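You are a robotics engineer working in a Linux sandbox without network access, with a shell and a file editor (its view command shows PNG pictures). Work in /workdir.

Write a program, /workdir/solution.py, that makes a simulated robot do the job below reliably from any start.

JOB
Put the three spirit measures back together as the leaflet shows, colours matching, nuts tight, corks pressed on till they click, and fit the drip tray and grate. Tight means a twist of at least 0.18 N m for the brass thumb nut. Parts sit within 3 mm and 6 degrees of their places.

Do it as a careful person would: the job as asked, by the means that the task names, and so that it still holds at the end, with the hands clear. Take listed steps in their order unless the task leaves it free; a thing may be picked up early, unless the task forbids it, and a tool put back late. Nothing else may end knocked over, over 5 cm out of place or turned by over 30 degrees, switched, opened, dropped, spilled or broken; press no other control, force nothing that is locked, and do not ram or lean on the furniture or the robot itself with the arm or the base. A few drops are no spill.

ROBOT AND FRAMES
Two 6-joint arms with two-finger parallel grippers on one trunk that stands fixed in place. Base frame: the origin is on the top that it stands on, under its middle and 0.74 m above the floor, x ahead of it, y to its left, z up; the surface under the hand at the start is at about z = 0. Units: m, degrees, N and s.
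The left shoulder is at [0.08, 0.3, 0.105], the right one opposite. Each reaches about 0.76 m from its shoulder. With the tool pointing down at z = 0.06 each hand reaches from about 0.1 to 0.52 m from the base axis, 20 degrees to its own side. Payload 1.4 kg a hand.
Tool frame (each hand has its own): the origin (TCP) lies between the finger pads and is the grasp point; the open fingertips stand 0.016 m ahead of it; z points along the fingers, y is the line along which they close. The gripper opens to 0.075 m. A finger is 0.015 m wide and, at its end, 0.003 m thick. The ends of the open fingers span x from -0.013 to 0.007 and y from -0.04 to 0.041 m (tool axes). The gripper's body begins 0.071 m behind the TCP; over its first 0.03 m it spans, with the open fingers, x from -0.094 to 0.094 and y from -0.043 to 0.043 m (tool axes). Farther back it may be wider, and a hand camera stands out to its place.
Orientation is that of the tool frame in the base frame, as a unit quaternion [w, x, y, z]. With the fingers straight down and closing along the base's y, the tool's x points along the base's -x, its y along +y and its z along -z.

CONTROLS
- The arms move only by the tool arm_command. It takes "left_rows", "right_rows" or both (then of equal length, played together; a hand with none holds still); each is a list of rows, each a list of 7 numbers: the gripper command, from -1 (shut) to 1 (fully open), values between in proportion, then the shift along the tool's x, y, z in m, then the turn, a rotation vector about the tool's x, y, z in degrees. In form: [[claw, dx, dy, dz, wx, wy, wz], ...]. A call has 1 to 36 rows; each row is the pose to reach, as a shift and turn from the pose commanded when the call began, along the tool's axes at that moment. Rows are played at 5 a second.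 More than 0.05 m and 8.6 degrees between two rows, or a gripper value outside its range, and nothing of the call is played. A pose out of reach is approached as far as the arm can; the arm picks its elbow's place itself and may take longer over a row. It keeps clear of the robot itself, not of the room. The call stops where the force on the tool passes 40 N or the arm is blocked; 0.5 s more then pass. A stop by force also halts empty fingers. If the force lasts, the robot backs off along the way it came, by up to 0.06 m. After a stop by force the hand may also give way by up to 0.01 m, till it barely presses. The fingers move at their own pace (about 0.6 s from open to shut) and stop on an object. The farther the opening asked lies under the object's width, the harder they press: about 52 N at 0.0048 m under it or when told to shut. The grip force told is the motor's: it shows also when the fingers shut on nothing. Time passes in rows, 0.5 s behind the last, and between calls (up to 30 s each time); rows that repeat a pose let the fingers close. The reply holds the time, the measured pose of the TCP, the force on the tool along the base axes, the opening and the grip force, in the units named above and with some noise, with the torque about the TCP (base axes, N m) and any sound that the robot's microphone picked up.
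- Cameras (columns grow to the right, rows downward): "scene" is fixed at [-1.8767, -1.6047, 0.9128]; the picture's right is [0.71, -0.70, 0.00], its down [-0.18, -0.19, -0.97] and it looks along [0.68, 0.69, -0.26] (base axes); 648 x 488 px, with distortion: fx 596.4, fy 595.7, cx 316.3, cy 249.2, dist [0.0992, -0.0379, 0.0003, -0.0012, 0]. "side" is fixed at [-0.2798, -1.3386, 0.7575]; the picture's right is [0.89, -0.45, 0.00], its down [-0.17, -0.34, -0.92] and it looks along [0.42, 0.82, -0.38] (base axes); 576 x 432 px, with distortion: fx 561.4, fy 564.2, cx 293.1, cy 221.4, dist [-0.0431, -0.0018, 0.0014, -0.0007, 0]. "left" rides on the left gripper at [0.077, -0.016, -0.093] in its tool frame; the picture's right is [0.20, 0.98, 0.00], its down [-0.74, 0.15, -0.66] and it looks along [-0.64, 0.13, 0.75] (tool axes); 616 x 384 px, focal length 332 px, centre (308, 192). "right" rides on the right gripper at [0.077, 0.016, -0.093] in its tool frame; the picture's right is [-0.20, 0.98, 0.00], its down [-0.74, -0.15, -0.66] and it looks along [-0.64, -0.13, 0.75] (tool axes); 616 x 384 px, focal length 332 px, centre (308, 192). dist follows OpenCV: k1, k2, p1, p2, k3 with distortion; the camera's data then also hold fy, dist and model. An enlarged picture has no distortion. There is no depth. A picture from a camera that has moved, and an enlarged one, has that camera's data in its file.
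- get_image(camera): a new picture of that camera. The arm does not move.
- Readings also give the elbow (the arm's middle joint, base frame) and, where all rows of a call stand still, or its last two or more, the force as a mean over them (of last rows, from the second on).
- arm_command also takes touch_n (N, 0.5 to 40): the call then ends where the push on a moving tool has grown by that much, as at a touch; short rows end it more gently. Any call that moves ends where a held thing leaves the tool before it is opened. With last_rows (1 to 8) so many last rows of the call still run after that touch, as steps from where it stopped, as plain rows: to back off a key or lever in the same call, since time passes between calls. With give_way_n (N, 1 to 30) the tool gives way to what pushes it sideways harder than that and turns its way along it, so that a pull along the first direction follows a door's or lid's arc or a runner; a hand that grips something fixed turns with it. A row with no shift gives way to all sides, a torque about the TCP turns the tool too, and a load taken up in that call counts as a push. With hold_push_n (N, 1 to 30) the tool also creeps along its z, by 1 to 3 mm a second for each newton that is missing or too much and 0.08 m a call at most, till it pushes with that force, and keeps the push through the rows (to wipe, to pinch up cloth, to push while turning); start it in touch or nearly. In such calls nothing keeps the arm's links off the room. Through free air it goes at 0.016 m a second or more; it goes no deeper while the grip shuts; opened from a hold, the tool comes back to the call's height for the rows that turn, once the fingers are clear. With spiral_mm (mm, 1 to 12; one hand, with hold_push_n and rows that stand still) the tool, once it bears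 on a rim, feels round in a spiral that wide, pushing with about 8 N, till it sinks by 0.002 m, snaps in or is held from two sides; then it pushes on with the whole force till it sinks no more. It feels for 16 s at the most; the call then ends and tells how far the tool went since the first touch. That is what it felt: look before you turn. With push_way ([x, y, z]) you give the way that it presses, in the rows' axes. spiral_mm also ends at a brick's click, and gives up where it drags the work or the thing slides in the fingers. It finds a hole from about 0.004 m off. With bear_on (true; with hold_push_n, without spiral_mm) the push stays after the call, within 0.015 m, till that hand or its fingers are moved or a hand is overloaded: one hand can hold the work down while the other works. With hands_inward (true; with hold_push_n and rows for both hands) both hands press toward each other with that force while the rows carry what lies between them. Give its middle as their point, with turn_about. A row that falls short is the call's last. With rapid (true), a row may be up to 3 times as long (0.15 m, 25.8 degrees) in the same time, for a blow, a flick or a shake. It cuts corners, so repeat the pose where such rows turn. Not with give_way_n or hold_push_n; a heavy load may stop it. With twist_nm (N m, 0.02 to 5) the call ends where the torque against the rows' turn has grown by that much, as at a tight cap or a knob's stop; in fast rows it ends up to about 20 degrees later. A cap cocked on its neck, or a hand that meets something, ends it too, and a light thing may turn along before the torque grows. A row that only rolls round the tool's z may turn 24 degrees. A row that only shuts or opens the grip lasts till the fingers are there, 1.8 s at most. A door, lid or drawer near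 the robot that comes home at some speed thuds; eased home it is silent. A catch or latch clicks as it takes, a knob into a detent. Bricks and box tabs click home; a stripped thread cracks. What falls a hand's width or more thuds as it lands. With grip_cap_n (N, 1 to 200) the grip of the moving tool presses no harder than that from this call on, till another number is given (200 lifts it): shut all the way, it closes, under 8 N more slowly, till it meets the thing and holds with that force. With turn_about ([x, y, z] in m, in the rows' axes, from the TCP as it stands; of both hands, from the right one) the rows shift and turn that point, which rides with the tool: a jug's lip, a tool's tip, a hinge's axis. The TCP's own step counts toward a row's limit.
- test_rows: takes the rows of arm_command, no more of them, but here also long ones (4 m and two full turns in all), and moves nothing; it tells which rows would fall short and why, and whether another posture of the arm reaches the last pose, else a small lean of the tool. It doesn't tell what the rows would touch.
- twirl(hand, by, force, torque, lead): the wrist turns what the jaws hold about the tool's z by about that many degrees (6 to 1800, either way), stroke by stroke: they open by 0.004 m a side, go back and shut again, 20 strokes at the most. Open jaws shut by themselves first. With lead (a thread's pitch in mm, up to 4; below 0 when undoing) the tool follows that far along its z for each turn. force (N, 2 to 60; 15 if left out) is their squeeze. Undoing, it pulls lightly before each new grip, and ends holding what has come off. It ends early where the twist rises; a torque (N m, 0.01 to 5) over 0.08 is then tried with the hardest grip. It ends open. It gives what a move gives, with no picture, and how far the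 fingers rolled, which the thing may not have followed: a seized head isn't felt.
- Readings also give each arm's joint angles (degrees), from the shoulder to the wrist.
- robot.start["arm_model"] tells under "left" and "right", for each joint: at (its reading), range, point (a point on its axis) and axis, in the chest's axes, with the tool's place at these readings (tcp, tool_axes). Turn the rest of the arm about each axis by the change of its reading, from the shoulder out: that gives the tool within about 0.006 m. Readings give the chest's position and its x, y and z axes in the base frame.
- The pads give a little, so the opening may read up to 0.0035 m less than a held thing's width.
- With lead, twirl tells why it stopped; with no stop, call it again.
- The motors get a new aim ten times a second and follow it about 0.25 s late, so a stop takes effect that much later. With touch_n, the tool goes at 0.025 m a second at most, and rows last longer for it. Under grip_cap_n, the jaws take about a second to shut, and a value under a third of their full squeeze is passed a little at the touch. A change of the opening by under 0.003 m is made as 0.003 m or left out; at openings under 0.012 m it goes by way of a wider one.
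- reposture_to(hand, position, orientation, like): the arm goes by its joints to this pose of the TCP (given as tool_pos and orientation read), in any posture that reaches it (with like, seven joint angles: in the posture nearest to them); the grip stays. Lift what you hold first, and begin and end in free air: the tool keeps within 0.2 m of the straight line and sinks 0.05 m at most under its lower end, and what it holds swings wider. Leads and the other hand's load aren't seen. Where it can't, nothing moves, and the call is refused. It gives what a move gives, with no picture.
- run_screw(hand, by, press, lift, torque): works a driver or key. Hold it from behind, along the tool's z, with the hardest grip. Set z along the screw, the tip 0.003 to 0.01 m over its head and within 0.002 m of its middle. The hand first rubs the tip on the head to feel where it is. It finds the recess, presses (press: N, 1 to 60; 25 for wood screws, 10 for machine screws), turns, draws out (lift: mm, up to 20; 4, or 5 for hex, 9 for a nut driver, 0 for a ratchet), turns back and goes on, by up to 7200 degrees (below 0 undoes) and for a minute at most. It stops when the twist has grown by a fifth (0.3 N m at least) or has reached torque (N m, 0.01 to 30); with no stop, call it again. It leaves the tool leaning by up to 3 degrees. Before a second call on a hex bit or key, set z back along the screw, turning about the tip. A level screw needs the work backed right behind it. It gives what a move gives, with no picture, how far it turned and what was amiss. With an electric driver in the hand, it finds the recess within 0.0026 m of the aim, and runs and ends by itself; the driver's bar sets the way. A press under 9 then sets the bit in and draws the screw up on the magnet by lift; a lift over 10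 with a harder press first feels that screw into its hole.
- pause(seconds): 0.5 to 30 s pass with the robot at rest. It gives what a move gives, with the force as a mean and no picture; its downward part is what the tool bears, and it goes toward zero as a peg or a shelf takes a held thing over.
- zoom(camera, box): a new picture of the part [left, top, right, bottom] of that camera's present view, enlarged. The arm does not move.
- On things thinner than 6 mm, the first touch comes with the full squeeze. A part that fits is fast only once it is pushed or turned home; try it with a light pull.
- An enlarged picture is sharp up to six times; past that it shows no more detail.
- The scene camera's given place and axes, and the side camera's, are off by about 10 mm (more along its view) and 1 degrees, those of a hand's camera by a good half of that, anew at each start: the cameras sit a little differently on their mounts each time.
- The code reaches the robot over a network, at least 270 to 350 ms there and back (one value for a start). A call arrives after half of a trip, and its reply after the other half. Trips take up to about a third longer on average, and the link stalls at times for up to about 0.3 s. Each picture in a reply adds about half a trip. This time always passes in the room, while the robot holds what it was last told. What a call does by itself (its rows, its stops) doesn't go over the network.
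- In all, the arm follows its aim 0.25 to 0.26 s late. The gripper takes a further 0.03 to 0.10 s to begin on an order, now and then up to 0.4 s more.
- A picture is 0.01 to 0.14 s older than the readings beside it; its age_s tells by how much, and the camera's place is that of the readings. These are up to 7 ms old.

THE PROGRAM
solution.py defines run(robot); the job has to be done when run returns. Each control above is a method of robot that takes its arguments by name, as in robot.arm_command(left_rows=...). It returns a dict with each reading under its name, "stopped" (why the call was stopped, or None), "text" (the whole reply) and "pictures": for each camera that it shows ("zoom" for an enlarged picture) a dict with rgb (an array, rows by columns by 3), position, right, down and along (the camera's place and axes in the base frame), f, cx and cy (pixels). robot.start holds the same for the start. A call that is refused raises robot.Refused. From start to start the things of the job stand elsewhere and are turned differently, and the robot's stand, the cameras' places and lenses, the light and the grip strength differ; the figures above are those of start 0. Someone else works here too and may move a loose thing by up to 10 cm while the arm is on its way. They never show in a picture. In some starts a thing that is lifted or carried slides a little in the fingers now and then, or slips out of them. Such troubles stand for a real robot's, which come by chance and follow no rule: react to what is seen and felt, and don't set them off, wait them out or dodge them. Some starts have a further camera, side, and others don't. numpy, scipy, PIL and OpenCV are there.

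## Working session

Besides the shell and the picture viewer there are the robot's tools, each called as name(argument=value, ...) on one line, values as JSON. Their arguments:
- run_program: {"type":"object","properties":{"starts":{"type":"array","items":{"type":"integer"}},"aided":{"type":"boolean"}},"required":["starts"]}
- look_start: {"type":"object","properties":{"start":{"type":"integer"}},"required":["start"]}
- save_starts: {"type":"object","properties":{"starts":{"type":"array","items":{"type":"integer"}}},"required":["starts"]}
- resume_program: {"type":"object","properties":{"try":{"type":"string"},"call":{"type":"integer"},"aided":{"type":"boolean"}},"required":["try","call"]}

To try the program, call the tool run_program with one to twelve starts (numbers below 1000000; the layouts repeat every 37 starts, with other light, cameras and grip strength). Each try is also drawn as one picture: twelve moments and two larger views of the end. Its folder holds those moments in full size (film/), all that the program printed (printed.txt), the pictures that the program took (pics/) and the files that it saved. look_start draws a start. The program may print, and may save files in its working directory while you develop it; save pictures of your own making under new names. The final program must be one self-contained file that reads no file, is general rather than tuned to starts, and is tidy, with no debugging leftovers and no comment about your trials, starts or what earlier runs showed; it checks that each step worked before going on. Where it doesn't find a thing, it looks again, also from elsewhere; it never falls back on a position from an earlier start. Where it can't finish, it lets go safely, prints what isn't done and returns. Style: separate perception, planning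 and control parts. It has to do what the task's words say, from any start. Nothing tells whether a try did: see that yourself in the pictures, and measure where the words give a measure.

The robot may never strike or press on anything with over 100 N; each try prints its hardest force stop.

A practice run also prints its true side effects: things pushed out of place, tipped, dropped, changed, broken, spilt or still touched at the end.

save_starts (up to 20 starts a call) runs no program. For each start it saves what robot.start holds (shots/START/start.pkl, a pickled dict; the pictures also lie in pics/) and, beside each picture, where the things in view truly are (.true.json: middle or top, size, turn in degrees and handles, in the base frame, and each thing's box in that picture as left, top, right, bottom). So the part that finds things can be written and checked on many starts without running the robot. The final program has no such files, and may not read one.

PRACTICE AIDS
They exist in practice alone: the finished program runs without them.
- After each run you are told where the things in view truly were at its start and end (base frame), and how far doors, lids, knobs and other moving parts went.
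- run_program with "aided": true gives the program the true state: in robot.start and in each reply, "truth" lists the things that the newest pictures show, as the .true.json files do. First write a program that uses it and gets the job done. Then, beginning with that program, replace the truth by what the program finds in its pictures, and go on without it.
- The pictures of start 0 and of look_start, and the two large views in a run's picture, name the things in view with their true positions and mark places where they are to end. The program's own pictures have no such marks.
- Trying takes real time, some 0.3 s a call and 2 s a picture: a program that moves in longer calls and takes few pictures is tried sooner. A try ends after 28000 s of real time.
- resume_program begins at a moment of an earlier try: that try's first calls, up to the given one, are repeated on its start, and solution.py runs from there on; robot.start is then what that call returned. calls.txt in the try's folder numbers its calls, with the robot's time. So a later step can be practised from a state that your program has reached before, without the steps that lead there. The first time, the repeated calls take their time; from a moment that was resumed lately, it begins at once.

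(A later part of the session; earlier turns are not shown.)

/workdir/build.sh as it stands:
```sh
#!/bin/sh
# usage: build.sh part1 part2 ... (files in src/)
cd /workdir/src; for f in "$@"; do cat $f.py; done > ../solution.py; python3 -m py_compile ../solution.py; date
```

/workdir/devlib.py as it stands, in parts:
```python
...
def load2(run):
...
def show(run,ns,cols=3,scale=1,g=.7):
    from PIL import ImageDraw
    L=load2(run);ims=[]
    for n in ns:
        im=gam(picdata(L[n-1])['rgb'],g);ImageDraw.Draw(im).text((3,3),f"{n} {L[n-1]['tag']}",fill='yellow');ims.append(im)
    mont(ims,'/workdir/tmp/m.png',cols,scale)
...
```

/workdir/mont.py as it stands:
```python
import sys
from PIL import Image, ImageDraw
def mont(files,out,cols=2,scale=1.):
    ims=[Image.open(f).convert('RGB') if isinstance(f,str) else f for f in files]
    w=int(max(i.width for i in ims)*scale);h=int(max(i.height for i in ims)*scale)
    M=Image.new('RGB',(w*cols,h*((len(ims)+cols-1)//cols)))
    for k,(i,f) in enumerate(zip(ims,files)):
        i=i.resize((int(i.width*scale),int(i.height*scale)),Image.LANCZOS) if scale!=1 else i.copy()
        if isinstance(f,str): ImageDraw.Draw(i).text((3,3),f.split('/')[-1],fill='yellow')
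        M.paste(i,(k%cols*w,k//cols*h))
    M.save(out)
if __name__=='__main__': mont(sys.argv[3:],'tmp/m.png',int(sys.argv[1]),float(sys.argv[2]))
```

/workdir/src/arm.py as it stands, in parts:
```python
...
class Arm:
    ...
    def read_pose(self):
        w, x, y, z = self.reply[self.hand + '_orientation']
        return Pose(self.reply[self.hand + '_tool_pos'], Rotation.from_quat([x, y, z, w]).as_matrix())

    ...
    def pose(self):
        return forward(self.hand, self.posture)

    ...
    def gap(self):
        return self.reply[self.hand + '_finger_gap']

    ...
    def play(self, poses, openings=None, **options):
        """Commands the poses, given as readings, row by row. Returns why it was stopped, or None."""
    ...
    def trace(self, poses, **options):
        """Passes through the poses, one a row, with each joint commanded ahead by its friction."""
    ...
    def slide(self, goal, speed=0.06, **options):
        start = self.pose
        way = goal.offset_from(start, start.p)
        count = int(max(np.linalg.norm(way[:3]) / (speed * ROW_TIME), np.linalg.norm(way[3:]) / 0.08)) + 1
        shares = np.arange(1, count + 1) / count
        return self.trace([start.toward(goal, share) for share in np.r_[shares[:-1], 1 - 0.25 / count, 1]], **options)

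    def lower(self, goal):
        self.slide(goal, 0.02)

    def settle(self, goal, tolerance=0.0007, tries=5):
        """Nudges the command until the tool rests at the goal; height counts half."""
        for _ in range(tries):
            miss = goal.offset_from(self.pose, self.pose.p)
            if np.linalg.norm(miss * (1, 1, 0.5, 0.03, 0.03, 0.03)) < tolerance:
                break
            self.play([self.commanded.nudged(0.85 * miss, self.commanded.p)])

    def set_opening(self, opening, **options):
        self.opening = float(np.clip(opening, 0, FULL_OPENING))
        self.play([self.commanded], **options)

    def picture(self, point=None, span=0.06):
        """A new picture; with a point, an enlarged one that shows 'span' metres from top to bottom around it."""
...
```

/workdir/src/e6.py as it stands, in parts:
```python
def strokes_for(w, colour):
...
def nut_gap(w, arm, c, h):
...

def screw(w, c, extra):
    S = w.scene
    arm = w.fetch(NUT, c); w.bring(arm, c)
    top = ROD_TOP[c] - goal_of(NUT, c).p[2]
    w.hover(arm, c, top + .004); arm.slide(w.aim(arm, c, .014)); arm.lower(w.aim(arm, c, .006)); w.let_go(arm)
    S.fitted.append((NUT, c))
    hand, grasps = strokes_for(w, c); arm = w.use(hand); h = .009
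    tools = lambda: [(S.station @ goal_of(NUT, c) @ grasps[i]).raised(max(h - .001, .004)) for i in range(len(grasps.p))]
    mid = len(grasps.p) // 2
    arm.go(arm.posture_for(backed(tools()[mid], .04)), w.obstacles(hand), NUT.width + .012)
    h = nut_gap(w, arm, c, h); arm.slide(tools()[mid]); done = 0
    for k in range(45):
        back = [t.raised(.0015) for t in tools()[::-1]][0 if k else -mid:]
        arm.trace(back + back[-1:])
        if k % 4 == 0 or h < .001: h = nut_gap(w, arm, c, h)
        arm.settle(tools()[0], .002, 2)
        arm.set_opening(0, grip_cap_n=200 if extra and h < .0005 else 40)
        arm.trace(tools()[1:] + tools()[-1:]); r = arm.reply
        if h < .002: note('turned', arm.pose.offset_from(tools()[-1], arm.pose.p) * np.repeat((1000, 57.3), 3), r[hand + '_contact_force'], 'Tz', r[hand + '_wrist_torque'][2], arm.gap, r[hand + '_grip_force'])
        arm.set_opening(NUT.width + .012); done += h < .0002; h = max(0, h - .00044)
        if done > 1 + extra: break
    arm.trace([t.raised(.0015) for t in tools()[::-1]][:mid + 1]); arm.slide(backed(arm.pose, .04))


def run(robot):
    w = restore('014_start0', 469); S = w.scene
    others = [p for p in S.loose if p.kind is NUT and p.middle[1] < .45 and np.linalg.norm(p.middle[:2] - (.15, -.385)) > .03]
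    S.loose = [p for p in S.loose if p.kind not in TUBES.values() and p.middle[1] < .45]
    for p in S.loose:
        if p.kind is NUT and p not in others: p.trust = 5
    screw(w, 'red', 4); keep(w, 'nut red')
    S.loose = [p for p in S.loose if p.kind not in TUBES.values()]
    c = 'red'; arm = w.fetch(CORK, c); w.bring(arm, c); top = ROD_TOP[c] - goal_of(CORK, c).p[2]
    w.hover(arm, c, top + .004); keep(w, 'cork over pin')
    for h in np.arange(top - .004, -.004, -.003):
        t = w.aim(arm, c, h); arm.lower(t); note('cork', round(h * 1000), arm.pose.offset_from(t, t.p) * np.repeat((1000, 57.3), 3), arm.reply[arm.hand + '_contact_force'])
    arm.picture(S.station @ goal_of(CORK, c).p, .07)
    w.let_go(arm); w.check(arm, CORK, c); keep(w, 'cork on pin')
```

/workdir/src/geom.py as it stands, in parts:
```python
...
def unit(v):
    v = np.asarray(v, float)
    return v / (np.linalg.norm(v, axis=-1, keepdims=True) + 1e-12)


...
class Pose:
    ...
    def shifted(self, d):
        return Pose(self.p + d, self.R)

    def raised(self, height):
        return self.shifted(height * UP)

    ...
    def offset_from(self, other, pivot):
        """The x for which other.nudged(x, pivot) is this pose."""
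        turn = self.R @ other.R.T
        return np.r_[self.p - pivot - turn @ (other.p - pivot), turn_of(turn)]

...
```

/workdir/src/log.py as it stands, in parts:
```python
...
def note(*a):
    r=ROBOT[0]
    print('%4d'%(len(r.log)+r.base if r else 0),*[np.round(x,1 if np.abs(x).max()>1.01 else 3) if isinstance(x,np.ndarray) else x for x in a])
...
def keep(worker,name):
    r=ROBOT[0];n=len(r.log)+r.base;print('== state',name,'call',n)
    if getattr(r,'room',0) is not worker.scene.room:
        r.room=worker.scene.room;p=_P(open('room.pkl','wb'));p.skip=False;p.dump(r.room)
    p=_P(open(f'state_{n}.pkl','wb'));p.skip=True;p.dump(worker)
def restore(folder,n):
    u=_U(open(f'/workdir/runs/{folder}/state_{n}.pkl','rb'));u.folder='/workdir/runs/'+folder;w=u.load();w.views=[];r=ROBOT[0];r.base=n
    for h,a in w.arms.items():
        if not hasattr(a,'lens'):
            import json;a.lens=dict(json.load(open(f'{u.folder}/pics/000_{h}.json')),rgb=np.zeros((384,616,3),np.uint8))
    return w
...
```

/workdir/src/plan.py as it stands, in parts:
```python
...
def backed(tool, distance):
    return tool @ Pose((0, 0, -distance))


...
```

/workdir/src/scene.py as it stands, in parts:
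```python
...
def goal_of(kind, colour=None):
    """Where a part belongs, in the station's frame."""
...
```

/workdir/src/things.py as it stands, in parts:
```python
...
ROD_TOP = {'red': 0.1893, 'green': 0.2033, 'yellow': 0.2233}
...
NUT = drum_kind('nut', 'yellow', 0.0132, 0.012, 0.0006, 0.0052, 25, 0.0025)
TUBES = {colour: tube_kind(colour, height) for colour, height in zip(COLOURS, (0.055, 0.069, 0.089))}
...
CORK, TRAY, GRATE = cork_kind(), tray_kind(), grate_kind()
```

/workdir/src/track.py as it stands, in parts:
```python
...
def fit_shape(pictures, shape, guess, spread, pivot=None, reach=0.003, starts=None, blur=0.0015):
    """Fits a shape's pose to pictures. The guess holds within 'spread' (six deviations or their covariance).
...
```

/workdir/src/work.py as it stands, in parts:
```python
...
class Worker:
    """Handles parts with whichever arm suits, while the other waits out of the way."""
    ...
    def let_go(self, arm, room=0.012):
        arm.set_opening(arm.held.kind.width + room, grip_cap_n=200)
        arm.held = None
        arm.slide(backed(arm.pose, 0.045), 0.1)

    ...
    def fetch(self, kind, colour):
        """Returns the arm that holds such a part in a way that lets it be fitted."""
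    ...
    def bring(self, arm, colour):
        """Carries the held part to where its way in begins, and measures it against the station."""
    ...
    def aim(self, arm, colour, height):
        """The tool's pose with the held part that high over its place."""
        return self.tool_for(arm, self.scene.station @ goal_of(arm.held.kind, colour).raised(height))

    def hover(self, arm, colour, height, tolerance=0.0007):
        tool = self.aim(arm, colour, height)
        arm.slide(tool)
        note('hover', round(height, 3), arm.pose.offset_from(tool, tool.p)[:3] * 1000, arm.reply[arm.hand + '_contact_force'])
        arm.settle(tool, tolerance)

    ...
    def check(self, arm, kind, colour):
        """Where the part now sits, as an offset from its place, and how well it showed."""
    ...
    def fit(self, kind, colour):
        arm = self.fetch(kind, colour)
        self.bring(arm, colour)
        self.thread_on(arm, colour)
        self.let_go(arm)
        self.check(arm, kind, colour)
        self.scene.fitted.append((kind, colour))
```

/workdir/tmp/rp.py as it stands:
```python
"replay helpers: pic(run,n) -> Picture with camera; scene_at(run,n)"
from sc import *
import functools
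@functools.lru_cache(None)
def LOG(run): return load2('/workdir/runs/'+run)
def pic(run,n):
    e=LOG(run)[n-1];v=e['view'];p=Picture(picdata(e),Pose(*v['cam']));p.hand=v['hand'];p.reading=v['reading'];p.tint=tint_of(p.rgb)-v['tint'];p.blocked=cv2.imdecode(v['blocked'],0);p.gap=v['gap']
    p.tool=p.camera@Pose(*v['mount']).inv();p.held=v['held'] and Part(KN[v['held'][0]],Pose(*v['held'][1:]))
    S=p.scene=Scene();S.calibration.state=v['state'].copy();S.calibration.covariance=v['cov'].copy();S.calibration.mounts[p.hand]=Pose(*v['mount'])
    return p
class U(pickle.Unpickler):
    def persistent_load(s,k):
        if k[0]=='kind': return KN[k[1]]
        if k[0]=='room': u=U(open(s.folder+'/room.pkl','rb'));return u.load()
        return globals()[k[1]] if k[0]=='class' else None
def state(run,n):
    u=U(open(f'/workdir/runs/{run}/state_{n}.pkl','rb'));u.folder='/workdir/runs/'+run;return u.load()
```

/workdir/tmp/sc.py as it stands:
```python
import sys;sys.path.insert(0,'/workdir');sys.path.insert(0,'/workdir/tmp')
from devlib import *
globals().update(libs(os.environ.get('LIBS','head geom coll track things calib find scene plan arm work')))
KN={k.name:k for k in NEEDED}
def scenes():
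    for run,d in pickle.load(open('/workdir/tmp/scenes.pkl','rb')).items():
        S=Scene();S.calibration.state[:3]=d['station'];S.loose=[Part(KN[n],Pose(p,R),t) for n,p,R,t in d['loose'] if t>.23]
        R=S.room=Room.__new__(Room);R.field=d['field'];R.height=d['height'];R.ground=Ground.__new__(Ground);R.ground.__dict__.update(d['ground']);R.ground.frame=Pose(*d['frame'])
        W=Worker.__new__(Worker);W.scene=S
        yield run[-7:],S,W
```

View /workdir/tmp/m.png

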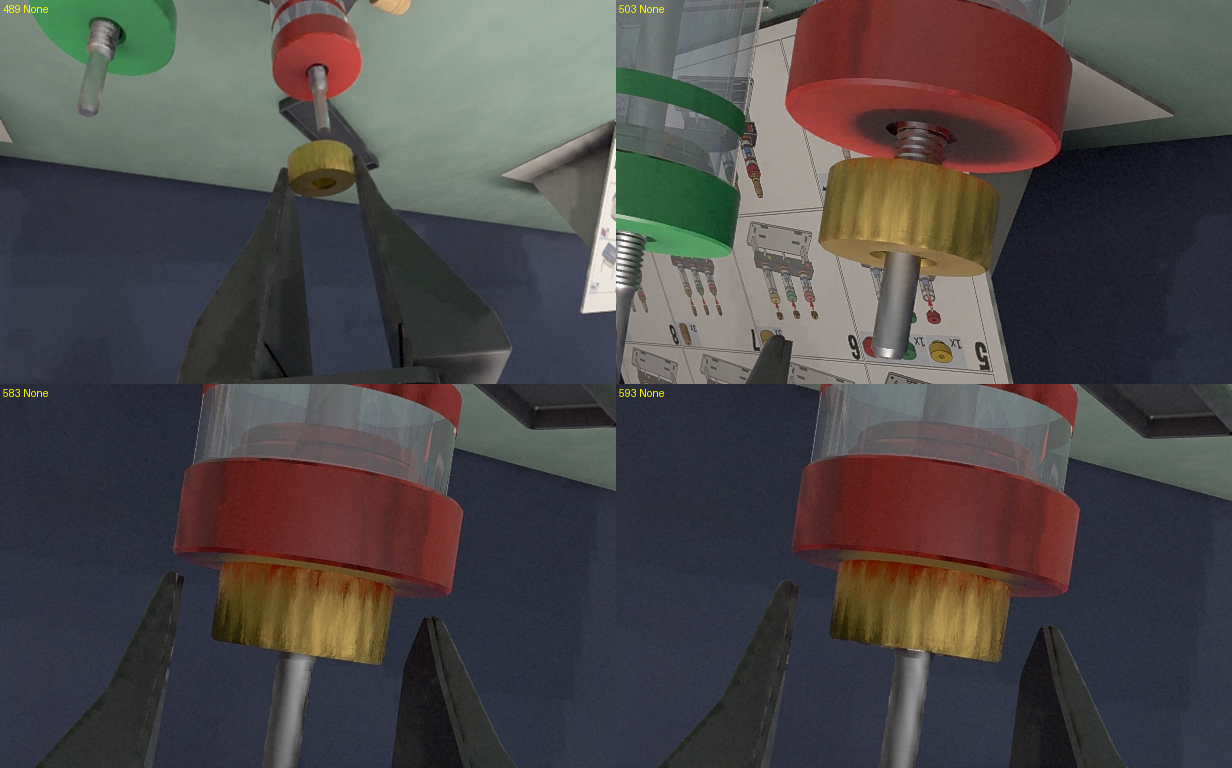

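```bash
cd /workdir; ls runs | tr '\n' ' '; grep -v station runs/017_start0/printed.txt | cut -c1-200 | tail -40; python3 - <<'E'
from devlib import *
for run,h,a in (('017','right',593),('020','left',560)):
  L=load2('runs/%s_start0'%run)
  for e in L[a:]:
    if e and e['name']=='arm_command' and 'out' in e:
        o=e['out'];k={a:b for a,b in e['args'].items() if 'rows' not in a}
        print(e['n'],len(e['args'][h+'_rows']),k,o[h+'_wrist_torque'],o[h+'_contact_force'],o[h+'_finger_gap'],o[h+'_grip_force'],o['time_s'])
E
```

```text
002_start1 003_start0 004_start0 005_start0 006_start0 006_start5 007_start16 007_start3 007_start7 007_start8 008_start0 008_start37 009_start0 009_start37 009_start74 010_start0 011_start0 011_start38 011_start39 011_start40 011_start41 011_start42 011_start44 011_start46 012_start0 013_start0 014_start0 015_start0 016_start0 017_start0 018_start0 019_start0 020_start0  604 grip 8 7.3 0.026 [-0.04, 0.02, 0.02, 0.17, 0.19, 0.11, 0.1] -0.0
 616 grip 14 13.3 0.0258 [-0.02, 0.1, 0.06, 0.17, 0.2, 0.16, 0.12] -0.0
 628 grip 20 18.3 0.0255 [0.02, 0.07, -0.06, 0.37, 0.22, 0.18, 0.01] 0.1
 640 grip 30 27.7 0.0244 [-0.07, 0.11, 0.0, 0.13, 0.28, 0.25, 0.2] 1.5
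 651 grip 40 36.5 0.0253 [-0.07, 0.16, 0.22, 0.29, 0.3, 0.31, 0.43] 1.6
 662 grip 200 52.0 0.0248 [-0.14, 0.28, 0.35, 0.38, 0.42, 0.48, 0.46] 2.4
594 5 {} [-0.03, 0.03, 0.0] [0.7, 1.6, 1.8] 0.0361 0.0 1067.9
595 10 {} [-0.01, -0.01, -0.03] [-2.1, 1.6, -2.0] 0.0361 0.0 1070.7
596 1 {} [0.01, -0.04, -0.06] [-2.0, 0.1, -0.9] 0.0361 0.0 1071.8
598 1 {'grip_cap_n': 8} [-0.04, -0.05, -0.04] [-2.1, 0.5, -0.4] 0.0265 10.2 1074.8
599 4 {} [-0.04, 0.11, 0.02] [0.2, 0.1, 2.4] 0.0262 9.7 1076.5
600 4 {} [0.03, 0.07, 0.02] [1.0, -2.1, 2.5] 0.0253 5.2 1078.2
601 4 {} [-0.04, 0.0, 0.17] [0.8, -1.4, 2.2] 0.0251 11.3 1079.8
602 4 {} [0.0, 0.1, 0.19] [2.0, -0.8, 1.3] 0.0262 10.4 1081.5
603 4 {} [-0.02, -0.1, 0.11] [-1.5, -1.8, -0.1] 0.0265 9.5 1083.2
604 4 {} [-0.01, -0.05, 0.1] [-1.0, -1.5, 0.7] 0.026 7.3 1085.0
605 1 {} [0.04, -0.03, 0.07] [-0.4, -1.8, -0.5] 0.0359 0.1 1086.1
606 2 {} [-0.03, 0.01, -0.03] [-0.7, -0.1, -0.3] 0.0359 0.2 1087.4
607 10 {} [0.05, 0.03, -0.01] [-1.2, 0.7, -1.7] 0.0359 0.0 1090.2
608 1 {} [0.02, -0.03, 0.03] [-0.9, -0.2, -1.6] 0.0359 0.1 1091.3
610 1 {'grip_cap_n': 14} [0.01, 0.01, -0.02] [-1.4, 0.7, 0.7] 0.0265 12.0 1093.8
611 4 {} [0.0, 0.02, 0.1] [0.2, -0.3, 1.3] 0.0262 11.4 1095.5
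612 4 {} [0.01, 0.05, 0.06] [1.5, -0.9, 1.6] 0.0251 13.6 1097.7
613 4 {} [-0.07, -0.12, 0.17] [0.7, -0.7, -0.5] 0.0251 13.1 1099.3
614 4 {} [-0.14, 0.02, 0.2] [0.7, -0.4, 1.6] 0.026 17.7 1101.0
615 4 {} [0.05, -0.04, 0.16] [0.1, -1.2, -0.9] 0.0262 16.3 1102.7
616 4 {} [0.04, -0.01, 0.12] [0.6, -1.7, -1.4] 0.0258 13.3 1104.3
617 1 {} [-0.02, 0.0, 0.01] [-0.3, -1.3, -1.6] 0.0368 0.1 1105.4
618 2 {} [0.0, 0.05, 0.06] [0.4, -1.5, -0.3] 0.0368 0.1 1106.7
619 10 {} [-0.05, -0.02, -0.03] [-0.1, 1.9, -0.2] 0.0368 0.0 1109.5
620 1 {} [-0.01, 0.04, -0.04] [-0.4, 0.9, -0.1] 0.0368 0.1 1110.7
622 1 {'grip_cap_n': 20} [0.01, 0.07, 0.02] [0.0, 0.5, -0.1] 0.026 18.8 1112.8
623 4 {} [-0.01, -0.04, 0.07] [0.9, -0.9, 2.4] 0.026 17.9 1114.5
624 4 {} [0.07, 0.19, -0.06] [1.0, -1.0, 2.3] 0.0248 17.8 1116.7
625 4 {} [0.05, -0.03, 0.37] [0.5, -1.8, 4.5] 0.0246 16.7 1118.4
626 4 {} [-0.1, 0.04, 0.22] [1.7, -0.9, 3.2] 0.0258 22.7 1120.1
627 4 {} [0.03, -0.07, 0.18] [-2.4, -3.2, -0.4] 0.026 21.0 1121.8
628 4 {} [0.08, -0.05, 0.01] [-3.7, -3.2, -0.1] 0.0255 18.3 1123.6
629 1 {} [-0.02, 0.04, 0.03] [-0.7, -1.1, -0.6] 0.0366 0.0 1124.8
630 2 {} [-0.01, 0.07, 0.03] [-0.2, -0.4, 0.2] 0.0366 0.0 1126.1
631 10 {} [-0.01, -0.01, -0.04] [-2.3, 1.3, -1.2] 0.0366 0.1 1129.0
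632 1 {} [-0.01, -0.02, -0.06] [-2.1, 0.7, -1.4] 0.0366 0.1 1130.1
634 1 {'grip_cap_n': 30} [-0.03, -0.08, -0.07] [-2.6, 1.7, 0.5] 0.026 30.2 1132.2
635 4 {} [0.0, -0.01, 0.11] [1.4, -1.3, 1.9] 0.0258 29.4 1133.8
636 4 {} [0.06, 0.12, 0.0] [0.6, -0.9, 1.8] 0.0246 28.9 1136.0
637 4 {} [-0.12, -0.02, 0.13] [1.3, 0.1, 2.8] 0.0242 26.2 1137.7
638 4 {} [-0.04, -0.04, 0.28] [0.8, -0.9, 3.2] 0.0244 27.2 1139.4
639 4 {} [-0.06, -0.04, 0.25] [-1.7, -1.6, -0.3] 0.0244 27.6 1141.1
640 4 {} [-0.13, -0.06, 0.2] [-1.0, -2.0, 0.5] 0.0244 27.7 1142.8
641 1 {} [-0.01, -0.01, 0.04] [0.2, -1.4, -0.9] 0.0363 0.0 1144.0
642 2 {} [-0.04, 0.03, 0.02] [0.0, -1.5, -0.5] 0.0363 0.2 1145.3
643 10 {} [-0.01, -0.04, -0.09] [-3.1, 0.6, -2.6] 0.0363 0.0 1148.2
645 1 {'grip_cap_n': 40} [0.03, -0.1, -0.07] [-3.3, 0.8, -0.6] 0.0253 36.7 1150.4
646 4 {} [0.02, 0.05, 0.16] [2.0, -1.5, 1.5] 0.0242 31.0 1152.1
647 4 {} [-0.19, -0.03, 0.22] [2.2, -1.0, 1.8] 0.0244 31.3 1153.7
648 4 {} [-0.19, -0.13, 0.29] [0.8, -0.3, 2.1] 0.0244 31.1 1155.5
649 4 {} [-0.09, -0.18, 0.3] [0.4, -1.2, 0.6] 0.0244 31.5 1157.1
650 4 {} [-0.14, 0.0, 0.31] [-0.9, -3.1, 0.0] 0.0244 31.7 1158.8
651 4 {} [0.08, -0.12, 0.43] [-2.2, -3.8, 0.5] 0.0253 36.5 1160.5
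652 1 {} [0.0, 0.04, 0.06] [-0.1, -0.6, -0.4] 0.0363 0.0 1162.0
653 2 {} [0.05, -0.01, 0.01] [0.1, -0.9, -0.7] 0.0363 0.1 1163.3
654 10 {} [-0.04, -0.03, -0.06] [-2.4, 1.7, -2.2] 0.0363 0.0 1166.2
656 1 {'grip_cap_n': 200} [0.02, -0.11, -0.14] [-0.1, 1.0, -0.2] 0.0242 51.9 1168.1
657 4 {} [0.1, -0.09, 0.28] [3.6, -1.8, 3.2] 0.0242 51.5 1169.8
658 4 {} [-0.05, -0.11, 0.35] [3.0, -0.8, 1.1] 0.0242 52.1 1171.4
659 4 {} [0.01, -0.06, 0.38] [1.9, -1.0, 0.5] 0.0242 51.4 1173.1
660 4 {} [-0.04, 0.12, 0.42] [2.4, -0.7, 1.3] 0.0244 51.8 1174.8
661 4 {} [0.12, -0.12, 0.48] [0.8, -3.9, -2.6] 0.0246 51.5 1176.5
662 4 {} [-0.12, 0.1, 0.46] [0.8, -3.2, -0.6] 0.0248 52.0 1178.2
663 1 {} [0.05, -0.04, 0.05] [-0.4, -2.3, -2.9] 0.0359 0.0 1179.4
664 2 {} [0.02, 0.02, 0.05] [-0.6, -0.8, -1.4] 0.0359 0.1 1180.7
665 10 {} [-0.03, 0.01, -0.08] [-1.8, 1.1, -0.4] 0.0359 0.1 1183.8
561 1 {} [0.02, -0.01, 0.03] [-1.7, -0.3, -0.5] 0.0382 0.1 1001.1
562 20 {} [-0.05, 0.01, -0.02] [-1.0, 4.9, -1.2] 0.0382 0.1 1006.0
563 1 {'grip_cap_n': 40} [-0.05, 0.14, -0.03] [1.2, 1.3, -0.1] 0.0242 34.5 1007.5
564 19 {} [-0.19, -0.22, -0.02] [-6.1, 1.7, -2.8] 0.0242 35.2 1012.2
565 1 {} [0.02, -0.03, -0.03] [-4.8, 3.0, -3.1] 0.0382 0.0 1013.4
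566 20 {} [-0.03, 0.09, -0.03] [-0.5, 4.1, -1.1] 0.0382 0.0 1018.3
567 1 {'grip_cap_n': 40} [-0.03, 0.06, -0.03] [0.3, 2.7, -0.9] 0.0242 35.3 1019.8
568 19 {} [-0.01, -0.13, 0.07] [-4.4, 0.9, -2.6] 0.0242 35.0 1024.5
569 1 {} [0.0, -0.05, 0.05] [-4.0, 0.9, -2.5] 0.0382 0.0 1025.7
570 20 {} [-0.02, 0.04, -0.07] [-0.9, 2.2, -1.0] 0.0382 0.1 1030.6
572 1 {} [0.01, 0.07, -0.02] [0.7, -2.1, 1.3] 0.0382 0.0 1032.4
573 1 {} [0.02, 0.07, 0.0] [1.5, -7.8, 3.2] 0.0382 0.1 1033.4
574 1 {'grip_cap_n': 200} [0.1, 0.14, 0.01] [0.4, -3.9, 1.7] 0.0242 52.1 1034.7
575 19 {} [-0.15, -0.23, 0.17] [-8.2, 2.0, -0.7] 0.0239 52.1 1039.4
576 1 {} [0.02, -0.09, -0.01] [-2.7, 1.1, -1.8] 0.038 0.1 1040.8
577 20 {} [0.0, 0.06, -0.04] [-0.5, 3.9, -2.5] 0.038 0.1 1045.7
579 1 {'grip_cap_n': 200} [-0.07, 0.16, -0.05] [0.5, 3.9, 0.1] 0.0242 52.3 1047.6
580 19 {} [0.1, -0.01, 0.17] [-4.4, 0.7, -2.1] 0.0255 52.2 1052.3
581 1 {} [0.09, -0.03, 0.04] [-4.5, 1.5, -1.8] 0.0386 0.0 1053.5
582 20 {} [0.0, 0.02, -0.01] [-1.8, 4.9, -1.8] 0.0386 0.1 1058.4
584 1 {'grip_cap_n': 200} [-0.11, 0.01, -0.06] [-0.2, 2.8, -1.4] 0.0255 52.4 1060.4
585 19 {} [-0.02, -0.15, 0.19] [-5.6, 1.7, -2.0] 0.0258 52.2 1065.1
586 1 {} [0.05, 0.02, 0.13] [-4.2, 1.7, -2.1] 0.0386 0.0 1066.3
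587 20 {} [-0.01, 0.05, -0.03] [-0.5, 4.0, -2.9] 0.0386 0.1 1071.2
589 1 {'grip_cap_n': 200} [-0.19, 0.03, -0.1] [-0.5, 3.2, 0.0] 0.0258 52.2 1073.3
590 19 {} [0.11, -0.09, 0.15] [-5.0, 1.0, -0.9] 0.0258 51.8 1078.0
591 1 {} [0.05, -0.06, 0.02] [-3.6, 1.8, -1.7] 0.0386 0.1 1079.2
592 20 {} [-0.01, 0.05, 0.02] [-0.1, -0.5, 0.0] 0.0386 0.1 1084.1
594 1 {'grip_cap_n': 200} [-0.23, -0.02, -0.1] [0.5, 0.5, 0.0] 0.0258 51.9 1086.1
595 19 {} [0.03, 0.05, -0.03] [0.0, -0.1, 1.0] 0.0 40.3 1089.0
596 1 {} [0.05, 0.0, 0.02] [-0.6, 1.0, -0.1] 0.038 0.0 1090.2
```

```bash
cd /workdir
python3 - <<'E'
s=open('/workdir/src/e6.py').read()
s=s[:s.index('def screw')]
s+='''
def run(robot):
    w = restore('016_start0', 593); S = w.scene; c = 'green'; arm = w.arms['right']
    if (NUT, c) not in S.fitted: S.fitted.append((NUT, c))
    now = arm.pose; arm.slide(now.raised(.002))
    hand, grasps = strokes_for(w, c); assert hand == 'right'
    n = len(grasps.p); goal = lambda: S.station @ goal_of(NUT, c)
    k = int(np.argmax([np.trace((goal() @ grasps[i]).R.T @ now.R) for i in range(n)]))
    for i in np.linspace(k, n // 2, 4).round().astype(int)[1:]: arm.slide((goal() @ grasps[int(i)]).raised(.006))
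    nut_gap(w, arm, c, 0)
    for deeper, floor in ((0, .004), (.002, .004), (.004, .004), (.006, .004), (.008, .004), (.004, .002), (.004, .006), (-.002, .004)):
        def tool(i):
            t = (goal() @ grasps[i]).raised(floor); return t.shifted(deeper * unit(t.R[:, 2] * (1, 1, 0)))
        arm.slide(tool(n // 2 - 2)); arm.settle(tool(n // 2 - 2))
        arm.set_opening(0, grip_cap_n=200); out = [(arm.gap, arm.reply['right_wrist_torque'][2])]
        for i in (-1, 0, 1, 2):
            arm.trace([tool(n // 2 + i)] * 2); out.append((arm.gap, arm.reply['right_wrist_torque'][2]))
        p = arm.picture(goal().p, .06); f = fit_shape([p], NUT.shape, goal(), [.004, .004, .004, .02, .02, .02], reach=.006)
        note('sweep', deeper, floor, out, arm.pose.offset_from(tool(n // 2 + 2), arm.pose.p)[:3] * 1000, (f.pose.p - goal().p) * 1000)
        arm.set_opening(NUT.width + .012)
    arm.slide(backed(arm.pose, .04)); keep(w, 'nut tight')
    S.loose = [p for p in S.loose if p.kind not in TUBES.values()]
    arm = w.fetch(CORK, c); w.bring(arm, c); top = ROD_TOP[c] - goal_of(CORK, c).p[2]
    w.hover(arm, c, top + .004); keep(w, 'cork over pin')
    for h in np.arange(top - .004, -.022, -.003):
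        t = w.aim(arm, c, h); f = arm.reply[arm.hand + '_contact_force']
        if f[2] > 28: break
        if h > .012: arm.lower(t)
        else: arm.play([arm.commanded.raised(-.003)])
        note('cork', round(h * 1000), arm.pose.offset_from(t, t.p) * np.repeat((1000, 57.3), 3), arm.reply[arm.hand + '_contact_force'], arm.gap)
    arm.picture(S.station @ goal_of(CORK, c).p, .07)
    arm.play([arm.read_pose()])
    w.let_go(arm); w.check(arm, CORK, c); keep(w, 'cork on pin')
'''
open('/workdir/src/e7.py','w').write(s)
E
./build.sh head geom coll track things calib find scene plan arm work e7 log; cd tmp; python3 - <<'E'
from rp import *
w=state('016_start0',593);print([(k.name,c) for k,c in w.scene.fitted][-3:],w.arms['right'].held)
exec(open('/workdir/src/e7.py').read(),libs_ns:=Worker.fit.__globals__)
libs_ns['note']=print
h,g=libs_ns['strokes_for'](w,'green');print(h,g.p.shape)
E
```

```text
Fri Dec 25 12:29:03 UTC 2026
[('red head', 'red'), ('green head', 'green'), ('yellow head', 'yellow')] None
strokes right 137.5 40.0
right (19, 3)
```

resume_program(try="016_start0", call=593, aided=true)

```text
start 0: the program ran to its end; ended at 1235 s after 129 calls; force stops 0; side effects: none; picture: runs/021_start0/film.png
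truly, at the start (base frame, m): orange seal ring middle [0.464, -0.259, 0.004], turned 13.0 degrees; blue float middle [0.318, 0.267, 0.009], turned 101.0 degrees; red-banded sight tube middle [0.137, -0.072, 0.028], turned 174.0 degrees; red measure head middle [0.365, -0.374, 0.01], turned -139.0 degrees; orange seal ring middle [0.479, -0.179, 0.004], turned 2.0 degrees; blue float middle [0.245, 0.231, 0.009], turned 172.0 degrees; green-banded sight tube middle [0.517, -0.114, 0.035], turned 93.0 degrees; green measure head middle [0.166, -0.251, 0.01], turned -82.0 degrees; orange seal ring middle [0.247, 0.303, 0.004], turned 6.0 degrees; blue float middle [0.435, 0.158, 0.009], turned 101.0 degrees; yellow-banded sight tube middle [0.312, 0.049, 0.045], turned 178.0 degrees; yellow measure head middle [0.18, -0.139, 0.01], turned -108.0 degrees; black drip tray middle [0.569, 0.113, 0.009], turned 59.0 degrees; steel drip grate middle [0.473, -0.464, 0.013], turned -106.0 degrees; brass thumb nut middle [0.159, -0.384, 0.006], turned -69.0 degrees; bottle cork middle [0.365, 0.036, 0.012], turned 90.0 degrees
truly, at the end (base frame, m): orange seal ring middle [0.345, -0.15, 0.082], turned -99.0 degrees; blue float middle [0.346, -0.235, 0.103], turned 40.0 degrees; red-banded sight tube middle [0.345, -0.065, 0.113], turned -125.0 degrees; red measure head middle [0.344, -0.065, 0.144], turned -149.0 degrees; orange seal ring middle [0.345, -0.065, 0.082], turned -107.0 degrees; blue float middle [0.345, -0.15, 0.103], turned 129.0 degrees; green-banded sight tube middle [0.345, -0.15, 0.12], turned 31.0 degrees; green measure head middle [0.345, -0.15, 0.158], turned 21.0 degrees; orange seal ring middle [0.345, -0.235, 0.082], turned 64.0 degrees;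 blue float middle [0.346, -0.065, 0.103], turned 121.0 degrees; yellow-banded sight tube middle [0.346, -0.235, 0.13], turned -172.0 degrees; yellow measure head middle [0.345, -0.235, 0.178], turned -97.0 degrees; black drip tray middle [0.569, 0.113, 0.009], turned 59.0 degrees; steel drip grate middle [0.473, -0.464, 0.013], turned -106.0 degrees; brass thumb nut middle [0.159, -0.384, 0.006], turned -69.0 degrees; bottle cork middle [0.365, 0.036, 0.012], turned 90.0 degrees
53, 0.14)] [ 2.  -0.3 -0.1] [-1.1 -0.8  0.9]
 638 sweep 0.006 0.004 [(0.0239, 0.04), (0.0244, 0.64), (0.0246, 0.4), (0.0041, 0.05), (0.0041, 0.14)] [9.5 1.9 7.1] [-2.  -0.3  1. ]
 648 sweep 0.008 0.004 [(0.0239, 0.06), (0.0244, 0.53), (0.0246, 0.5), (0.0037, 0.03), (0.0037, 0.13)] [9.8 2.1 5. ] [-2.  -0.2  0.9]
 658 sweep 0.004 0.002 [(0.0239, 0.04), (0.0239, 0.23), (0.0239, 0.21), (0.0239, 0.26), (0.0242, 0.25)] [ 0.099 -0.44  -0.181] [-0.019 -0.083  0.472]
 667 sweep 0.004 0.006 [(0.0258, -0.01), (0.0258, 0.33), (0.0253, 0.15), (0.0242, -0.05), (0.0239, 0.33)] [ 1.8  0.2 -0.1] [-0.775 -0.264  0.901]
 676 sweep -0.002 0.004 [(0.0258, 0.04), (0.0258, 0.28), (0.0255, 0.14), (0.0246, -0.06), (0.0239, 0.3)] [ 0.7   -0.527 -0.904] [-0.272 -0.281  0.853]
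== state nut tight call 678
 682 inspect cork -> cork [ 0.308 -0.442  0.015] [0.353 0.936 0.   ] 0.7
 682 move cork right cost 0.59 lean 75.0 None
 685 take cork right [1.3 0.6 0.2] 0.67
 694 gripped 0.0205 52.0 [ 0.3 -0.8  3.6]
 696 held cork [ 0.503 -0.049  0.656] [ 0.005 -0.21   0.009] 0.6 91 gap 0.0205
 696 bring 0.4
 698 held cork [ 0.051 -0.013 -0.12 ] [ 0.003 -0.519 -0.021] 0.51 90 gap 0.0205
 699 station right doubt [0.9 1.8 2.5] shift [ 0.8 -2.5  2.4  0.1 -0.3 -0.5] 0.57 877
 700 hover 0.027 [-0.   1.5 -0.1] [0.9, 1.6, 1.0]
== state cork over pin call 703
 704 cork 19 [-0.   2.4  0.5  0.8 -0.4  0.1] [0.9, -0.5, 1.1] 0.0205
 705 cork 16 [-0.   1.   3.2  1.  -0.5 -0.1] [-0.3, 1.6, 2.7] 0.0205
 706 cork 13 [ 1.4  2.   5.9  1.6 -1.  -0.1] [-0.3, -0.1, 3.3] 0.0205
 707 cork 10 [ 2.7  2.5  8.9  2.1 -1.5 -0.1] [-1.9, 0.8, 3.4] 0.0205
 708 cork 7 [ 3.3  2.8 11.6  2.4 -1.9 -0.1] [-1.3, 0.9, 4.4] 0.0205
 709 cork 4 [ 4.1  3.  14.7  2.9 -2.4 -0.2] [-2.4, 0.3, 4.6] 0.0205
 710 cork 1 [ 4.5  3.6 17.6  3.2 -2.7 -0. ] [-1.5, -0.3, 6.0] 0.0205
 711 cork -2 [ 5.1  3.6 20.4  3.8 -3.3 -0.2] [-1.7, 0.4, 6.5] 0.0205
 712 cork -5 [ 5.9  3.9 23.1  4.3 -3.8 -0.1] [-1.8, -0.6, 7.1] 0.0205
 713 cork -8 [ 6.3  4.1 26.   4.7 -4.2 -0.1] [-3.6, 0.0, 6.1] 0.0205
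 714 cork -11 [ 6.9  4.2 28.7  5.1 -4.7 -0.1] [-3.3, -0.5, 7.4] 0.0205
 715 cork -14 [ 7.2  4.2 31.5  5.6 -5.1 -0.1] [-4.7, -0.5, 6.9] 0.0205
 716 cork -17 [ 8.2  6.2 22.6  4.7 -4.1  0.2] [2.5, 1.9, 5.5] 0.0205
 717 cork -20 [ 8.2  7.1 18.   3.9 -3.4  0.3] [2.3, 0.8, 3.0] 0.0205
   #720 heard: thud
 722 station right doubt [0.7 1.8 2.2] shift [ 0.1 -1.   0.7  0.  -0.  -0.1] 0.7 444
 722 check cork green [ -1.8  -9.5 -12.3] [-4.1  1.6 -0.1] 0.09
== state cork on pin call 722
```

```bash
cd /workdir; grep -v station runs/021_start0/printed.txt | cut -c1-220 | head -12; python3 - <<'E'
from devlib import *
L=load2('runs/021_start0')
ns=[e['n'] for e in L if e and e.get('pics')]
print(ns)
show('runs/021_start0',[ns[1],ns[3],658-1 if 657 in ns else 658]+ns[-7:-6]+ns[-5:],3,.8)
E
```

```text
 594 strokes right 137.5 40.0
 598    gap 0.60 [-1.9 -0.9  0.3] 0.62 []
 606 sweep 0 0.004 [(0.0242, 0.14), (0.0248, 0.6), (0.0255, 0.47), (0.0258, 0.25), (0.0255, 0.18)] [ 1.008 -0.178 -0.358] [-1.2 -0.4  0.8]
 617 sweep 0.002 0.004 [(0.0242, 0.1), (0.0248, 0.55), (0.0255, 0.51), (0.0258, 0.28), (0.0255, 0.21)] [ 0.416 -0.285 -0.866] [-0.84  -0.333  0.919]
 627 sweep 0.004 0.004 [(0.0242, 0.16), (0.0248, 0.58), (0.0255, 0.48), (0.0258, 0.38), (0.0253, 0.14)] [ 2.  -0.3 -0.1] [-1.1 -0.8  0.9]
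 638 sweep 0.006 0.004 [(0.0239, 0.04), (0.0244, 0.64), (0.0246, 0.4), (0.0041, 0.05), (0.0041, 0.14)] [9.5 1.9 7.1] [-2.  -0.3  1. ]
 648 sweep 0.008 0.004 [(0.0239, 0.06), (0.0244, 0.53), (0.0246, 0.5), (0.0037, 0.03), (0.0037, 0.13)] [9.8 2.1 5. ] [-2.  -0.2  0.9]
 658 sweep 0.004 0.002 [(0.0239, 0.04), (0.0239, 0.23), (0.0239, 0.21), (0.0239, 0.26), (0.0242, 0.25)] [ 0.099 -0.44  -0.181] [-0.019 -0.083  0.472]
 667 sweep 0.004 0.006 [(0.0258, -0.01), (0.0258, 0.33), (0.0253, 0.15), (0.0242, -0.05), (0.0239, 0.33)] [ 1.8  0.2 -0.1] [-0.775 -0.264  0.901]
 676 sweep -0.002 0.004 [(0.0258, 0.04), (0.0258, 0.28), (0.0255, 0.14), (0.0246, -0.06), (0.0239, 0.3)] [ 0.7   -0.527 -0.904] [-0.272 -0.281  0.853]
== state nut tight call 678
 682 inspect cork -> cork [ 0.308 -0.442  0.015] [0.353 0.936 0.   ] 0.7
[598, 606, 617, 627, 638, 648, 658, 667, 676, 681, 682, 685, 696, 698, 699, 718, 722]
```

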